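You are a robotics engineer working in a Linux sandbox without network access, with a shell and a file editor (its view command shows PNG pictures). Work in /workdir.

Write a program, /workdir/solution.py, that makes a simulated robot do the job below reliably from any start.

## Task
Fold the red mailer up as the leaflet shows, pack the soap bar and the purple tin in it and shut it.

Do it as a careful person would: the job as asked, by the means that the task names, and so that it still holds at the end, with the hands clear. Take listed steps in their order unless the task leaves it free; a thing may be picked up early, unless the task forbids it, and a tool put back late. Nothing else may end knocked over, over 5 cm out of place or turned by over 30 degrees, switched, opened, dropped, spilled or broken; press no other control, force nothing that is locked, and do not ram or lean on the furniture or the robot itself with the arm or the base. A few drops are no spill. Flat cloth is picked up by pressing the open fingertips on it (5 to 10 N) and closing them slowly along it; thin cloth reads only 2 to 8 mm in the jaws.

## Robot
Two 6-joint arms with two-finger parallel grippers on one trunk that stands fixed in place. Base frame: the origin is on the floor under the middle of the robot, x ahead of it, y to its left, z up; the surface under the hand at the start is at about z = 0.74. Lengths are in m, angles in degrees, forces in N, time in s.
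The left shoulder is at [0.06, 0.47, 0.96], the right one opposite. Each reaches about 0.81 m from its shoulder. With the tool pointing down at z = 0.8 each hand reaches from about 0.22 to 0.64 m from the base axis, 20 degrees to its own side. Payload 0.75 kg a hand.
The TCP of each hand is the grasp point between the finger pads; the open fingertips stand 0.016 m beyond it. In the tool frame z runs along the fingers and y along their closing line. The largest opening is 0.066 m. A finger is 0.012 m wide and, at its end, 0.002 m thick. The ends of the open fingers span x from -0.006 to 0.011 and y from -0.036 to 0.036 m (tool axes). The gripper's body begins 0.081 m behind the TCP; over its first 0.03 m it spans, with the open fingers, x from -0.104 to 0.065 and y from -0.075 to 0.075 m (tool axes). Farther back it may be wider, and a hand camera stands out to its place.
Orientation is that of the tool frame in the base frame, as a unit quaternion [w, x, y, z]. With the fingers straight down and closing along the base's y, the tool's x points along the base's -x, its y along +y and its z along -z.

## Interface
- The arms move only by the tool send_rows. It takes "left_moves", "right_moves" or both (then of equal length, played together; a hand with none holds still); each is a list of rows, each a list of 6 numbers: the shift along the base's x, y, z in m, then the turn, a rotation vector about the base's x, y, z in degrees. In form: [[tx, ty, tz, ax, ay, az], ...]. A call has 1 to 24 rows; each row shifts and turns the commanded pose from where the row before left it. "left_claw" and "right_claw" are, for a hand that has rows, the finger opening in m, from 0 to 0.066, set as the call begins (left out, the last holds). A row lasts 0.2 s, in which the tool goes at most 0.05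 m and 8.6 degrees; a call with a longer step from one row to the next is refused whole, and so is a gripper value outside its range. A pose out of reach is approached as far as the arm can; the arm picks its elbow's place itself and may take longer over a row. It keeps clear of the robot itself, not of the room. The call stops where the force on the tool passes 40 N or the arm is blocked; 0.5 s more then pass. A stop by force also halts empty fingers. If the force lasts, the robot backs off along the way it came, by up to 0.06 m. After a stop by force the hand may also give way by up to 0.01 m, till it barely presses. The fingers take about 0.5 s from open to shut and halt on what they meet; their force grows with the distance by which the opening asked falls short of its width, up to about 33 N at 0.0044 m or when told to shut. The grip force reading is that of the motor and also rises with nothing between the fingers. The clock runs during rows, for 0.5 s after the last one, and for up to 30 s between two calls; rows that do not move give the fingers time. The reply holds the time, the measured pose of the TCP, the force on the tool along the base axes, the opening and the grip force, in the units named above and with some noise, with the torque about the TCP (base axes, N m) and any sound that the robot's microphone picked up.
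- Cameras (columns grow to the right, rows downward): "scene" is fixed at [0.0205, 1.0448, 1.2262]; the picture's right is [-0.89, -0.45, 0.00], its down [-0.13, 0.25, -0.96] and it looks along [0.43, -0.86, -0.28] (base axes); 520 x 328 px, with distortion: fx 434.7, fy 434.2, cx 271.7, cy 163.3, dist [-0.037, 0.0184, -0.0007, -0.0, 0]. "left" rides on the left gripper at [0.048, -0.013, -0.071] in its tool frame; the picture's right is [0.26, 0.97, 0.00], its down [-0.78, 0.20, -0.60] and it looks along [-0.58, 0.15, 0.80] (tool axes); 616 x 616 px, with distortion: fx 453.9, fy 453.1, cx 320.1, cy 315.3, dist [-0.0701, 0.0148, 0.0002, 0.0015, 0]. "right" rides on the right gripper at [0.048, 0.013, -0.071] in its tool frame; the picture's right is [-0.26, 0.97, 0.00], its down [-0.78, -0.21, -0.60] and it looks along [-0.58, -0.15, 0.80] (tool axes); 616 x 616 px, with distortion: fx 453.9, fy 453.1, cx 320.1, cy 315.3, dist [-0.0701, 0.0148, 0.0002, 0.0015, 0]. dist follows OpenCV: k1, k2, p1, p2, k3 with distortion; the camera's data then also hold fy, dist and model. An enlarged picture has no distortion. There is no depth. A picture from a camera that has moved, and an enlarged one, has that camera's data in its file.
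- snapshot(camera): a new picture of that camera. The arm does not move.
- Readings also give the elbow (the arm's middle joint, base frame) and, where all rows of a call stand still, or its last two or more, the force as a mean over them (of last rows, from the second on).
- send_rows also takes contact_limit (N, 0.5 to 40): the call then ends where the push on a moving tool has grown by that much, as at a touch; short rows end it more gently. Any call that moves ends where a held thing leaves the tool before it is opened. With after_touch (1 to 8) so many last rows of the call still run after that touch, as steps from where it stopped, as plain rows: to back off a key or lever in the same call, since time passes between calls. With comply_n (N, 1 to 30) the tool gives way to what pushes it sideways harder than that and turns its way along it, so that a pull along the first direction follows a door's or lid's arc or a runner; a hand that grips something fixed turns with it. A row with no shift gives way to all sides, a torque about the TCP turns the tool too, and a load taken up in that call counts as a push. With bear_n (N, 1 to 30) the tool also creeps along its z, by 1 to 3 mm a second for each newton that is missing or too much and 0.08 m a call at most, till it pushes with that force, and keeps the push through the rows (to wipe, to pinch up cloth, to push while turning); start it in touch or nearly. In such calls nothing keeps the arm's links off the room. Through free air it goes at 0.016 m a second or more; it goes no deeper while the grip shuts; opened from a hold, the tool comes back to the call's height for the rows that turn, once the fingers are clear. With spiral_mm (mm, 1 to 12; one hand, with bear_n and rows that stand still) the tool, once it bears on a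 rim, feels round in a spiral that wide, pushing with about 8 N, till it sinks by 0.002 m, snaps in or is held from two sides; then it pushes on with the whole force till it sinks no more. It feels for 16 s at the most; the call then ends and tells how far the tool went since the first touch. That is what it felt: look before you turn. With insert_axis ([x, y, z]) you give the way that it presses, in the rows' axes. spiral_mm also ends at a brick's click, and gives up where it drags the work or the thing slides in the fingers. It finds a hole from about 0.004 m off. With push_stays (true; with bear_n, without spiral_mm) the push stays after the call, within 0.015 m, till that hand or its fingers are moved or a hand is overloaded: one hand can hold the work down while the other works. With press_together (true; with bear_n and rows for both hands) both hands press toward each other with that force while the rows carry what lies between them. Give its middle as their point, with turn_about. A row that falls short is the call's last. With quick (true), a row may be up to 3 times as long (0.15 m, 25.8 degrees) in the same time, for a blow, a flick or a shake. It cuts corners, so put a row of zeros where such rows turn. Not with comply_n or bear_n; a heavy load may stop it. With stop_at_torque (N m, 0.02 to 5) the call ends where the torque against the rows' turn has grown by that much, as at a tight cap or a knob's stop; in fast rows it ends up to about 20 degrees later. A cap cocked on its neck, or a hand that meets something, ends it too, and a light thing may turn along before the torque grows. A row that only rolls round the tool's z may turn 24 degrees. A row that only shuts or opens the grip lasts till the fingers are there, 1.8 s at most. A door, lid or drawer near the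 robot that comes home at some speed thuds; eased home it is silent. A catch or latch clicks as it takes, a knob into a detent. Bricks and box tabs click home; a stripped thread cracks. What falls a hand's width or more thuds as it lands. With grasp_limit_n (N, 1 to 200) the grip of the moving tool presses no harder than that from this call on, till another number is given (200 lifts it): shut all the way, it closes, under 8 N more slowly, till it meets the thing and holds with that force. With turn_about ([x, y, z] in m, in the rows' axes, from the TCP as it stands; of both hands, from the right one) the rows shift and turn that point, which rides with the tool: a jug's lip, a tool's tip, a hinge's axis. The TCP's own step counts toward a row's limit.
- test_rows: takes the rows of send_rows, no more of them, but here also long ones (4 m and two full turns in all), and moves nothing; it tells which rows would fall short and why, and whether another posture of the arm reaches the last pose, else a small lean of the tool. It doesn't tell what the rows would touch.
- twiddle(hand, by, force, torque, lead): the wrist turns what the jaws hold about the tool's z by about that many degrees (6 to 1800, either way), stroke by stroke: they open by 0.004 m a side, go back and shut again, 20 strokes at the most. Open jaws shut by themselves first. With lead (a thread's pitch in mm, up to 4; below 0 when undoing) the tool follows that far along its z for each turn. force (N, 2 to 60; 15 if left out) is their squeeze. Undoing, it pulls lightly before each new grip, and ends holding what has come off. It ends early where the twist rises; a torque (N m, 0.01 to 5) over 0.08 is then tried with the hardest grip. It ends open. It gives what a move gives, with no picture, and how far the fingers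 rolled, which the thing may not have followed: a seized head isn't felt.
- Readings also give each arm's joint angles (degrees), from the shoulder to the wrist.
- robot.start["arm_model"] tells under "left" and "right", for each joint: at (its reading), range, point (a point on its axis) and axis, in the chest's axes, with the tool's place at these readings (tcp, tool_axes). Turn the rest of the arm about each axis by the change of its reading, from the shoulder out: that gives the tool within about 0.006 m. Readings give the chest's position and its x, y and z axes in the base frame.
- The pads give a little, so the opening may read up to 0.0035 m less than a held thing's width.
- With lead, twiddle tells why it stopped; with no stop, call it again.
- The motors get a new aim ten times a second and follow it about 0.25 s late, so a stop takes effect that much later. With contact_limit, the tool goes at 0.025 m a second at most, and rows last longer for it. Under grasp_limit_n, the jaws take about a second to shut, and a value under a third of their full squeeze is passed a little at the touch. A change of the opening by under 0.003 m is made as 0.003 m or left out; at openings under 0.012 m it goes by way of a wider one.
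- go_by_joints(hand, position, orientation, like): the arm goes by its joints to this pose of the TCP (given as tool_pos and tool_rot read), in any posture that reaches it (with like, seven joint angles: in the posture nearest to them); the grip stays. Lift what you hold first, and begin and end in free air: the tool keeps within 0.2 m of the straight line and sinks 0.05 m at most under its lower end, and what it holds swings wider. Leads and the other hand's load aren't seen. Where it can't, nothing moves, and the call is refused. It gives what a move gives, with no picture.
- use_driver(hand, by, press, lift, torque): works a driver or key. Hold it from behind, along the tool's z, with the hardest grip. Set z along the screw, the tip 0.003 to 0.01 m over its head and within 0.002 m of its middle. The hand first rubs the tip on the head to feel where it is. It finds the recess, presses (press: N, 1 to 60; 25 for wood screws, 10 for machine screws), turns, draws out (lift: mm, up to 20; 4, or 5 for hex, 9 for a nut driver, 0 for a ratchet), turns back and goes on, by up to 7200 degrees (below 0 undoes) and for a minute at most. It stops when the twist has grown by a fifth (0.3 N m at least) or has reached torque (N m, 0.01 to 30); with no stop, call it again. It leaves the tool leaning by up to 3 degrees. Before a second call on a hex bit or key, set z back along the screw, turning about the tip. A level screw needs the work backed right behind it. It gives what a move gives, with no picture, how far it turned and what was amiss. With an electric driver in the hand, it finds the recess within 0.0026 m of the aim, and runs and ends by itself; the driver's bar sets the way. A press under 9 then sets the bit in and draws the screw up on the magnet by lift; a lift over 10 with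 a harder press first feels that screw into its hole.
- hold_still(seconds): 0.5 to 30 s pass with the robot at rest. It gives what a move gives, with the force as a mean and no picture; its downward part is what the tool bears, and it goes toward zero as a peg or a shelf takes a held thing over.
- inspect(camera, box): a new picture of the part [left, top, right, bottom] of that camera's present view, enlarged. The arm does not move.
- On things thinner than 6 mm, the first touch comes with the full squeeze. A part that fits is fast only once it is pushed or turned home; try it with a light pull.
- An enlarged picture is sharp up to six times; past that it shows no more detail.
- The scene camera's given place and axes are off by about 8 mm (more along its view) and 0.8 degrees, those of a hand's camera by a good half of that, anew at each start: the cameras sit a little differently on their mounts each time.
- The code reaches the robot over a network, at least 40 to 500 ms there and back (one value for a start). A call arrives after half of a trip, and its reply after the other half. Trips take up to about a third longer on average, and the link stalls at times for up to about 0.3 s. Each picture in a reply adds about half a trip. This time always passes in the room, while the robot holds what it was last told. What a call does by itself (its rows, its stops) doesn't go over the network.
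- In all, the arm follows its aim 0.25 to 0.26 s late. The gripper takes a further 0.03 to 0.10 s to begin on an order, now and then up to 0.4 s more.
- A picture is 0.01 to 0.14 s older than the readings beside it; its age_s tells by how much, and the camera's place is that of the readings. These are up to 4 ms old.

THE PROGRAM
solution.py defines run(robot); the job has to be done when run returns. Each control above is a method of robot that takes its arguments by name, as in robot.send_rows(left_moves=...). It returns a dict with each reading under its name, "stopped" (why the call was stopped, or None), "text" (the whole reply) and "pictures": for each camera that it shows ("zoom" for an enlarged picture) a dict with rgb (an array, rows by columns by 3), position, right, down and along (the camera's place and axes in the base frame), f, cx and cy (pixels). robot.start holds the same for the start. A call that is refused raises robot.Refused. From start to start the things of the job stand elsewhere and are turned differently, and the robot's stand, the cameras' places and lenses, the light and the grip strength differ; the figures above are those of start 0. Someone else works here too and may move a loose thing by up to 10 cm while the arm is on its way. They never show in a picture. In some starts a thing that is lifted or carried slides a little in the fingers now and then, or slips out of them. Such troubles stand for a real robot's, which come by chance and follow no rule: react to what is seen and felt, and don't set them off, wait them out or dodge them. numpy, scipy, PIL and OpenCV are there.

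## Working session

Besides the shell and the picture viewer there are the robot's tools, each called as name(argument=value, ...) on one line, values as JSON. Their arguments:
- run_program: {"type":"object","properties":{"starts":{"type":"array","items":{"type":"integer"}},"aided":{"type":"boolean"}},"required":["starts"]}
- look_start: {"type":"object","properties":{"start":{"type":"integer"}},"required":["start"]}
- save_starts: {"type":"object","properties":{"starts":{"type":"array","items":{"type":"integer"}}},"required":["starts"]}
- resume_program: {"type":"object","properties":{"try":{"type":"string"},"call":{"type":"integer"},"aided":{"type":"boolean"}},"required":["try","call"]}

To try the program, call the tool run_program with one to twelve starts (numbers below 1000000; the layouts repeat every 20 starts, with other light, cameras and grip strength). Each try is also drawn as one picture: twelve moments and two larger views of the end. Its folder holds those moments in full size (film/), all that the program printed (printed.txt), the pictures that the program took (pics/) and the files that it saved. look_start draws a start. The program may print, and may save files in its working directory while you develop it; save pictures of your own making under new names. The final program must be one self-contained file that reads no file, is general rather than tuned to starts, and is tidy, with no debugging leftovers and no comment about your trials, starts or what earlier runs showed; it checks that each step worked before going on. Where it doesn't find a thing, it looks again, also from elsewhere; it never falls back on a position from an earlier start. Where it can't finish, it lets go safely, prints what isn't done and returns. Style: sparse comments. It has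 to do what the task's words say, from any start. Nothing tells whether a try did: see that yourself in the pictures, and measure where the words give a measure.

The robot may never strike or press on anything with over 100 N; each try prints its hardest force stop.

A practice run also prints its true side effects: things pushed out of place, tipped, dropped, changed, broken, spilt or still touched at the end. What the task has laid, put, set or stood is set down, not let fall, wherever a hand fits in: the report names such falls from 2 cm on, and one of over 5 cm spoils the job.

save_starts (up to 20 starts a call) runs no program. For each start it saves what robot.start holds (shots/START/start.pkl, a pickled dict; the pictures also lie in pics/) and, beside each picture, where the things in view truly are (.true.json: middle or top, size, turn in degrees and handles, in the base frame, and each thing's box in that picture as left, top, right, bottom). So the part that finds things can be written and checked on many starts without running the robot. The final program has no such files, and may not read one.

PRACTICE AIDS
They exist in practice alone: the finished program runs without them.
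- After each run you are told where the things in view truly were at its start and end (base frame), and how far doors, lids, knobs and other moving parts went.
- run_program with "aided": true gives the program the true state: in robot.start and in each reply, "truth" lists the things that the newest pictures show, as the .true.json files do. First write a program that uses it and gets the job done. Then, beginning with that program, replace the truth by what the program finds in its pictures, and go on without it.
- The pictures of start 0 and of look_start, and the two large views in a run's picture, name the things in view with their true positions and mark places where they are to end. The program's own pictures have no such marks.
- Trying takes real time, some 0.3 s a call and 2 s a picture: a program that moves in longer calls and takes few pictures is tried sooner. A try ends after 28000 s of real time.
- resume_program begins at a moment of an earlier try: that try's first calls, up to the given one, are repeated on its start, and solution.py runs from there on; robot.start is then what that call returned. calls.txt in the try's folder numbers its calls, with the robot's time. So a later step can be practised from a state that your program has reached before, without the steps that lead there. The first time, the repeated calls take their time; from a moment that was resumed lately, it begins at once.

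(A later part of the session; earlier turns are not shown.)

```bash
cd /workdir; wc -l dev/*.py | tail -50
```

```text
   365 dev/job_breaktop.py
    32 dev/jrec.py
    18 dev/mont.py
    19 dev/o1.py
    16 dev/o10.py
    13 dev/o11.py
    15 dev/o12.py
    27 dev/o13.py
    21 dev/o14.py
    19 dev/o15.py
    16 dev/o16.py
    12 dev/o17.py
    12 dev/o2.py
    16 dev/o3.py
    21 dev/o4.py
    16 dev/o5.py
    17 dev/o6.py
    15 dev/o7.py
    17 dev/o8.py
    22 dev/o9.py
    22 dev/pk.py
    17 dev/reach.py
    36 dev/rec.py
   287 dev/shape.py
    13 dev/t1.py
    72 dev/t2.py
    35 dev/t3.py
    10 dev/t4.py
    35 dev/t5.py
    14 dev/t6.py
    13 dev/t7.py
   105 dev/table.py
    19 dev/tape.py
    30 dev/v0.py
     8 dev/v1.py
    24 dev/v2.py
    28 dev/v3.py
    19 dev/v4.py
    10 dev/v5.py
    18 dev/v6.py
    22 dev/v7.py
    15 dev/v8.py
    20 dev/v9.py
    20 dev/x1.py
    37 dev/x2.py
    19 dev/x3.py
    13 dev/x4.py
    20 dev/x5.py
    18 dev/xhead.py
  4468 total
```

```bash
cd /workdir; sed -n 1,420p dev/job.py
```

```text
def finger(R, way, opening=OPEN):
    """Place along the closing line of the finger that lies toward `way`."""
    return np.sign(R[:, 1] @ way) * opening / 2


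def heel(R, way=UP):
    """How far a fingertip's corner stands out from its middle, along `way`."""
    return 0.0065 * abs(R[:, 0] @ way) + 0.002 * abs(R[:, 1] @ way)


def astride(a, b, along, look):
    """Pose and opening that put the fingertips at `a` and `b`, pointing about `along`."""
    y = unit(b - a)
    z = unit(along - y * (along @ y))
    x = np.cross(y, z)
    return at_tip(aim(z, x * np.sign(x @ look)), (a + b) / 2), np.linalg.norm(b - a)


def turned(keys, t):
    """Orientation at `t` between the (t, R) pairs of `keys`."""
    s = np.interp(t, [k[0] for k in keys], np.arange(len(keys)))
    i = min(int(s), len(keys) - 2)
    return blend(pose(keys[i][1]), pose(keys[i + 1][1]), s - i)[:3, :3]


# Views of the flat blank for the left hand (mirrored for the right): fingertip, lean toward, tilt, look toward.
ROUND = [((0.30, 0.27, 1.00), -60, 0, -60), ((0.33, 0.22, 0.99), 0, 0, 10), ((0.40, 0.16, 0.84), -110, 35, 30),
         ((0.38, 0.20, 0.85), -90, 45, 0), ((0.30, 0.15, 0.83), 0, 8, -25), ((0.36, 0.19, 0.82), -80, 25, -75),
         ((0.38, 0.17, 0.87), 90, 15, -90), ((0.47, 0.17, 0.85), -90, 30, -140), ((0.45, 0.13, 0.85), 0, 18, -175),
         ((0.44, 0.17, 0.90), -90, 40, -150), ((0.40, 0.20, 0.92), -90, 0, -90), ((0.34, 0.25, 0.93), -90, 14, -75)]
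PARKED = ROUND[-1]
# Spots on the blank, clear of its creases and slots, where a fingertip can slide it.
SPOTS = ([('floor', u, v) for u in (-28, 0, 28) for v in (-50, 0, 50)]
         + [(wall, u, v) for wall, u in (('front', -81), ('back', 81), ('lid', 135), ('lid', 185), ('tuck', 237)) for v in (-50, 0, 50)]
         + [(side + wall, u, s * v) for side, s in (('left', 1), ('right', -1)) for wall, v in ((' outer', 120), (' inner', 180)) for u in (-25, 0, 25)])
SKIN = np.vstack([lattice(spans, 25) for spans in BODY])


def stance(hand, tip, toward, tilt, look):
    s = hand.sign
    return at_tip(aim(leaning(s * toward, tilt), heading(s * look)), np.array(tip) * (1, s, 1))


def drawn_back(T, far):
    return shifted(T, -T[:3, 2] * far)


def grasp_pose(place, end, pitch, roll=0):
    """Pose with the fingers across a thing lying at `place`, leaning toward one of its ends."""
    length = place[:3, 0] * end
    return at_tip(rot(length, roll) @ aim(length * np.tan(np.radians(pitch)) - UP, -length), place[:3, 3] + UP * 0.007)


class Job:
    def __init__(self, robot):
        self.robot = robot
        self.arms = Arms(robot)
        self.left, self.right = self.arms.hands
        self.box = Mailer(flat_pose(0.37, 0, 0, TABLE))
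        self.table = None
        self.holder, self.held_at, self.loose = None, None, {}
        self.peak = {'front': 143.5, 'back': 147.5}
        self.packed = {}

    def go(self, paths, **how):
        self.arms.move(paths, free=True, **how)
        show(self, 'go', list(paths))
        self.arms.settle(list(paths))

    def travel(self, paths, **how):
        paths = {h: h.route(p if isinstance(p, list) else [p]) for h, p in paths.items()}
        self.arms.move(paths, free=True, **dict(dict(speed=0.22), **how))

    def other(self, hand):
        return self.right if hand is self.left else self.left

    def park(self, *hands):
        away = [h for h in hands or self.arms.hands if np.abs(gap(h.goal, stance(h, *PARKED))).max() > 0.002]
        if away:
            self.travel({h: stance(h, *PARKED) for h in away}, grip={h: OPEN for h in away}, rest=1)

    def shots(self, *hands):
        shots = [Shot(self.robot.snapshot(camera=h.side)['pictures'][h.side], h) for h in hands or self.arms.hands]
        for shot in shots:
            for part in self.other(shot.hand).parts():
                shot.hide(part)
        keep(self, shots)
        return shots

    def survey(self):
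        """Look at the flat blank from all round, calibrate both arms on it and map the table."""
        box, hands = self.box, self.arms.hands
        self.travel({h: pose(aim(-UP, heading(-h.sign * 45)), (0.3, h.sign * 0.33, 1.0)) for h in hands}, speed=0.15)
        for _ in range(3):
            shots = []
            for view in ROUND:
                self.travel({h: stance(h, *view) for h in hands}, rest=1)
                shots += self.shots()
            box.place = flat_pose(0.37, 0, 0, TABLE)
            search(box, shots[:2] + [Picture(self.robot.snapshot(camera='scene')['pictures']['scene'])], 0.2, 180)
            good = calibrate(box, shots, hands)
            for h in hands:
                h.goal = h.chain.frames(h.q_goal + h.offset)[0]
                learn_tint(box, shots, h)
            log('good views', [sum(shot.hand is h for shot in good) for h in hands], self.left.offset, self.right.offset)
            if all(sum(shot.hand is h for shot in good) >= 6 for h in hands) and self.in_place(shots[-2:]):
                self.table = Table(box, shots)
                if all(place is not None for place in self.table.items.values()):
                    return
        raise Trouble('the mailer, the soap bar and the tin were not all found')

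    def in_place(self, shots):
        """Whether the mailer is still about where it was last seen; if so, its place is brought up to date."""
        box, was = self.box, self.box.place
        share = refine(box, shots, (16, 10, 6, 4), place=0.004)[1]
        judge(self, share, 'glance')
        if share > 0.35 and np.linalg.norm(gap(was, box.place) / (1, 1, 1, 1, 1, 10)) < 0.009:
            return True
        box.place = was
        return False

    def look(self):
        """See where the mailer lies and how its creases stand, with the hands that are free."""
        hands = [h for h in self.arms.hands if h is not self.holder]
        self.park(*hands)
        share = track(self.box, self.shots(*hands), self.loose)
        judge(self, share)

    def clearance(self, T, fingers=()):
        """How far the gripper at this pose stays from the mailer and from what stands on the table."""
        points = apply(T, np.vstack([SKIN, *fingers]))
        return min(SHAPE.distance(self.box.frames(), points), self.table.headroom(points), points[:len(SKIN), 2].min() - TABLE)

    def comfort(self, hand, grasp):
        """How well a grasp suits the arm and the room there is; below zero it will not do."""
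        ease = hand.ease(grasp)
        if ease < 3:
            return -1.0
        room = min(self.clearance(T, finger_hulls(0.056, 0)) for T in (grasp, drawn_back(grasp, 0.05), drawn_back(grasp, 0.1)))
        return min((min(ease, hand.ease(drawn_back(grasp, 0.1))) - 3) / 20, (room - 0.003) / 0.025, 1.0)

    def best_grasp(self, place, hands, pitches):
        options = [(self.comfort(hand, grasp_pose(place, end, pitch, roll)), abs(roll) / 40 + abs(pitch - 17) / 30, hand, end, pitch, roll)
                   for hand in hands for end in (1, -1) for pitch in pitches for roll in range(-21, 22, 7)]
        options = [option for option in options if option[0] > 0]
        log('grasp', len(options), options and max(options, key=lambda o: o[0] - o[1]))
        return max(options, key=lambda o: o[0] - o[1])[2:] if options else None

    def find(self, name):
        """Look for a thing that is not where it was, from one side of the table and then from further round."""
        for view in ROUND[:2] + [((0.42, 0.27, 0.98), 0, 15, 20), ((0.36, 0.27, 1.0), 0, 5, 170)]:
            self.travel({h: stance(h, *view) for h in self.arms.hands}, grip={h: OPEN for h in self.arms.hands}, rest=1)
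            place = find_item(self.shots(), name, self.table.free(self.box))
            if place is not None:
                self.table.items[name] = place
                return self.park()
        raise Trouble('the %s was not found' % name)

    def close_in(self, hand, name, end, pitch, roll):
        """Bring the open fingers astride a thing, looking on the way; False if it is not, or does not stay, where it was."""
        items = self.table.items
        for far, within in ((0.055, 0.012), (0.025, 0.005)):
            was = items[name]
            self.go({hand: drawn_back(grasp_pose(was, end, pitch, roll), far)}, grip={hand: 0.058})
            seen = find_item(self.shots(hand), name, self.table.free(self.box) & item_patch(was, 0.05))
            checked(self, name, seen)
            items[name] = seen if seen is None or seen[:3, 0] @ was[:3, 0] > 0 else seen @ flat_pose(0, 0, 180)
            if seen is None or np.abs(gap(was, items[name]) / (1, 1, 1, 1, 1, 18)).max() > within:
                return False
        self.go({hand: grasp_pose(items[name], end, pitch, roll)}, speed=0.06)
        note(self, 'astride', True)
        return hand.miss()[2] < 0.009

    def pick(self, name, pitches):
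        """Take a thing across its width; returns the hand and its pitch, or None where no such grasp fits."""
        arms, items = self.arms, self.table.items
        self.let_go()
        for _ in range(6):
            if items[name] is None:
                self.find(name)
            choice = self.best_grasp(items[name], arms.hands, pitches)
            if choice is None:
                return None
            hand, end, pitch, roll = choice
            self.park(self.other(hand))
            above = drawn_back(grasp_pose(items[name], end, pitch, roll), 0.1)
            self.travel({hand: above}, grip={hand: 0.058})
            if self.close_in(hand, name, end, pitch, roll):
                arms.move({}, grip={hand: 0}, rest=5, grasp_limit_n=18)
                self.travel({hand: drawn_back(hand.goal, 0.02)}, speed=0.08)
                note(self, 'held')
                if self.holds(hand):
                    return hand, pitch
                arms.move({}, grip={hand: OPEN}, rest=2, grasp_limit_n=200)
            self.travel({hand: above})
        raise Trouble('the %s could not be picked up' % name)

    def holds(self, hand):
        return 0.037 < hand.width < 0.048

    def set_down(self, hand, down):
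        """Lower the thing in the hand until it bears, let go of it and draw back; False if it was lost before."""
        self.go({hand: drawn_back(down, 0.025)})
        if self.holds(hand):
            self.go({hand: shifted(down, UP * 0.006)}, speed=0.06)
            note(self, 'low', True)
            self.arms.move({hand: down}, push={hand: -UP * 5}, speed=0.03, rest=1)
            note(self, 'down')
        held = self.holds(hand)
        self.arms.move({}, grip={hand: 0.05}, push={hand: (0, 0, 0)}, rest=3, grasp_limit_n=200)
        self.travel({hand: drawn_back(down, 0.1)}, rest=1)
        note(self, 'off', True)
        return held

    def carry(self, hand, name, lane, down):
        """Take the thing in the hand along a lane and set it down; where the lane is blocked, put it back."""
        home, lane = drawn_back(hand.goal, -0.02), [hand.goal] + lane
        try:
            self.travel({hand: lane[1:]}, speed=0.15)
            note(self, 'carried')
            if self.holds(hand) and self.set_down(hand, down):
                return
        except Stopped:
            if self.holds(hand) and hand.opening == 0:
                nearest = np.argmin([np.linalg.norm(T[:3, 3] - hand.goal[:3, 3]) for T in lane])
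                self.travel({hand: lane[nearest::-1]}, speed=0.1)
                self.set_down(hand, home)
            raise
        self.table.items[name] = None
        raise Trouble('the %s slipped out of the fingers' % name)

    def set_aside(self, name, needed):
        """Put a thing where it is out of the way and easy to take."""
        table = self.table
        taken = self.pick(name, (17, 5, 30, 42))
        if taken is None:
            raise Trouble('the %s is out of reach' % name)
        hand, pitch = taken
        others = [item_patch(place, 0.03) for other, place in table.items.items() if other != name and place is not None]
        for place in table.resting_places(np.any([needed] + others, 0), hand.sign):
            ease, end = max((min(self.comfort(hand, grasp_pose(place, end, p)) for p in {17, pitch}), end) for end in (1, -1))
            if ease > 0.3:
                break
        else:
            place, end = table.items[name], np.sign(table.items[name][:3, 0] @ hand.goal[:3, 2])
        down = grasp_pose(place, end, pitch)
        log('aside', name, sv(place[:3, 3], 3), yaw_of(place))
        self.carry(hand, name, [shifted(hand.goal, UP * 0.017), drawn_back(down, 0.038)], down)
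        table.items[name] = place

    def slide(self):
        """One stroke of the mailer toward the work place, under two fingertips."""
        box, arms = self.box, self.arms
        way = self.table.way_to_work(box)
        way = way[:1 + (len(way) - 1) // int(abs(wrap(yaw_of(way[-1]) - yaw_of(way[0]))) / 50 + 1)]
        spots = np.array([(u, v, BOARD) for panel, u, v in SPOTS if box.frame(panel)[2, 2] > 0.998])
        tracks = np.array([apply(place, spots / 1000) for place in way])
        tools = {h: aim(leaning(-h.sign * 90, 20), heading(0)) for h in arms.hands}
        knuckles = np.vstack([hull[hull[:, 2] < 0] for hull in finger_hulls(0, 0)] + [SKIN])

        def strain(hand):
            stretch = np.linalg.norm(tracks - 0.22 * tools[hand][:, 2] - hand.chain.point[0], axis=2)
            room = np.array([SHAPE.distance(box.frames(), apply(at_tip(tools[hand], p), knuckles)) for p in tracks[0]])
            worst = np.max([stretch - 0.53, 0.3 - tracks[..., 0], tracks[..., 0] - 0.48, 0.025 - read_map(self.table.inland, tracks), 0 * stretch], (0, 1))
            return worst + 10 * np.maximum(0.008 - room, 0)
        apart = (tracks[:, :, None, 1] - tracks[:, None, :, 1]).min(0)
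        cost = strain(self.left)[:, None] + strain(self.right) + 3 * np.maximum(0.15 - apart, 0) + 0.08 * np.abs(apart - 0.33)
        chosen = dict(zip(arms.hands, np.unravel_index(cost.argmin(), cost.shape)))
        log('slide', [sv(spots[k], 0) for k in chosen.values()], 'cost %.3f' % cost.min(), sv(way[-1][:2, 3], 3), '%.1f' % yaw_of(way[-1]))
        self.hold(self.left, *spots[chosen[self.left], :2], tools[self.left], 17)
        spot = self.spot(*spots[chosen[self.right], :2], tools[self.right])
        self.travel({self.right: drawn_back(spot, 0.08)}, grip={self.right: 0})
        self.pin(self.right, spot, 17)
        paths, pushes = {}, {}
        for h, k in chosen.items():
            self.press(h, -UP, 19, 3)
            line, onward = tracks[1:, k] - tracks[0, k], unit(tracks[-1, k] - tracks[-2, k] + 1e-9)
            # The fingertips creep on the card, so they go a little farther than it should.
            line = np.vstack([line, line[-1] + onward * min(0.15 * np.linalg.norm(line[-1]) + 0.001, 0.012)])
            paths[h], pushes[h] = [shifted(h.goal, d) for d in line], h.push + 5 * onward
        arms.move(paths, push=pushes, speed=0.06, rest=1)
        note(self, 'slid')
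        self.holder = None
        self.lift_off(*arms.hands)
        box.place = way[-1]

    def drag(self):
        """Take the box back to the work place by a finished wall."""
        hand = self.holder if self.holder and self.held_at == 'wall' else self.left
        self.clamp(hand)
        self.go({hand: self.table.work @ inv(self.box.place) @ hand.goal}, speed=0.05)
        self.box.place = self.table.work

    def bear(self, hand, goal, push, y=0.0, rounds=1):
        """Go to `goal` pushing, then take the place where the fingertip stopped as the goal."""
        self.arms.move({hand: goal}, push={hand: push}, speed=0.04, rest=1)
        for _ in range(rounds):
            way = unit(push)
            self.arms.move({hand: shifted(hand.goal, way * (hand.miss(y) @ way))}, speed=0.04, rest=1)

    def hold(self, hand, u, v, R, force=16):
        """Pin the mailer down with shut fingers, while the other hand's camera watches that it has not been moved."""
        if self.holder is hand and self.held_at == (u, v):
            return
        self.let_go()
        self.park(self.other(hand))
        self.travel({hand: shifted(drawn_back(self.spot(u, v, R), 0.08), UP * 0.012)}, grip={hand: 0})
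        self.confirm(self.other(hand))
        self.pin(hand, self.spot(u, v, R), force)
        self.holder, self.held_at = hand, (u, v)
        self.confirm(self.other(hand))

    def spot(self, u, v, R):
        return at_tip(R, self.box.at(u, v, BOARD) + UP * heel(R))

    def pin(self, hand, spot, force):
        self.go({hand: shifted(spot, UP * 0.008)})
        self.bear(hand, spot, -UP * force)

    def confirm(self, hand):
        if not self.in_place(self.shots(hand)):
            raise Trouble('the mailer has moved')

    def lift_off(self, *hands):
        for h in hands:
            h.trim = np.zeros(3)
        self.arms.move({h: shifted(h.goal, UP * 0.012) for h in hands}, push={h: (0, 0, 0) for h in hands}, speed=0.05)
        self.travel({h: drawn_back(h.goal, 0.08) for h in hands})

    def let_go(self):
        hand, self.holder = self.holder, None
        if hand and self.held_at == 'wall':
            self.arms.move({}, grip={hand: 0.026}, rest=2)
            self.travel({hand: drawn_back(hand.goal, 0.06)})
        elif hand:
            self.lift_off(hand)

    def press(self, hand, way, force, within=1.5):
        """Trim the push until the force that the arm reads along `way` is right."""
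        for _ in range(5):
            short = force + hand.force @ way
            if abs(short) < within:
                return
            self.arms.move({}, push={hand: hand.push + way * short * 0.5}, rest=2)

    def prise(self, hand, edge, R, stops, force, stay):
        """Take a flat flap up by friction on its cut edge; edge(a) gives the edge and the way it faces at angle a."""
        arms, holder = self.arms, self.other(hand)
        point, out = edge(0)
        y = finger(R, out)
        start = at_tip(R, point + out * 0.006 - UP * BOARD / 2000, y)
        self.travel({hand: shifted(start, UP * 0.06)}, grip={hand: OPEN})
        self.go({hand: shifted(start, UP * 0.006)})
        note(self, 'over')
        self.bear(hand, start, -UP * 10, y)
        near(self, 'down', hand, y)
        level, held = hand.tip(y)[2], holder.push
        arms.move({hand: shifted(hand.goal, -out * 0.007 - UP * 0.001)}, speed=0.02, rest=1,
                  push={hand: -out * (force + 2) - UP * 8, holder: held + out * (force - 8)})
        near(self, 'in', hand, y)
        for first, last in zip((0,) + stops, stops):
            path = []
            for a in np.linspace(first, last, 4)[1:]:
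                p, way = edge(a)
                path.append(at_tip(R, p - way * 0.002 + UP * (level - point[2]), y))
            lift = np.cross(way, np.cross(UP, out))
            arms.move({hand: path}, push={hand: -way * force + lift * 2}, speed=0.03)
            hand.catch_up(y, lift)
            near(self, 'at %d' % last, hand, y, last == stops[-1], **{k: v * last for k, v in self.expect.items()})
        arms.wait(stay)
        state(self)
        hand.trim = np.zeros(3)
        arms.move({hand: shifted(hand.goal, way * 0.008)}, push={hand: (0, 0, 0), holder: held}, speed=0.05)
        note(self, 'off', **{k: v * last * .4 for k, v in self.expect.items()})

    def swing(self, hand, place, stops, y=0.0, push=None, speed=0.05):
        """Follow place(a) through the angles of `stops`."""
        for first, last in zip(stops, stops[1:]):
            path = [place(a) for a in np.linspace(first, last, int(abs(last - first) / 6) + 2)[1:]]
            self.arms.move({hand: path}, push={hand: push(last)} if push else None, speed=speed)
            hand.catch_up(y, unit(apply(path[-1], TIP + (0, y, 0)) - apply(path[-2], TIP + (0, y, 0))))
            near(self, 'at %d' % last, hand, y, last == stops[-1], **{k: v * last for k, v in self.expect.items()})

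    def bottom_out(self, hand, goal, wall, y, facing):
        """Keep a wall pressed over at `goal`, where its ears already bear on the side flaps, while the crease creeps."""
        way, force = self.box.frame(wall, {wall: facing})[:3, 2], 6.0
        for _ in range(7):
            self.arms.move({hand: goal}, push={hand: way * force}, speed=0.03, rest=6)
            force = np.clip(force - np.clip(hand.miss(y) @ way * 1200, -3.5, 3.5), 0, 17)
            near(self, 'hard %.0f' % force, hand, y)

    def enter(self, hand, start, opening, far):
        self.travel({hand: drawn_back(start, far)}, grip={hand: opening})
        self.go({hand: start})

    def ease_back(self, hand, path):
        hand.trim = np.zeros(3)
        self.arms.move({hand: path}, push={hand: (0, 0, 0)})

    def release(self, hand, far):
        self.arms.move({}, grip={hand: 0.025}, rest=2)
        self.travel({hand: drawn_back(hand.goal, far)})

    def withdraw(self, hand, way, far=0.05):
        hand.trim = np.zeros(3)
        self.arms.move({hand: shifted(hand.goal, way)}, push={hand: (0, 0, 0)}, speed=0.06)
        self.travel({hand: shifted(hand.goal, -hand.goal[:3, 2] * far)})

    def edge(self, panel, u, v, out):
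        def place(a):
            T = self.box.frame(panel, {panel: a})
            return apply(T, np.array([u, v, BOARD / 2]) / 1000), T[:3, :3] @ (out[0], out[1], 0)
        return place

    def hold_for_front(self):
        self.hold(self.left, 28, 50, self.box.tool(-130, 39, 23), 23)

    def start_front(self):
```

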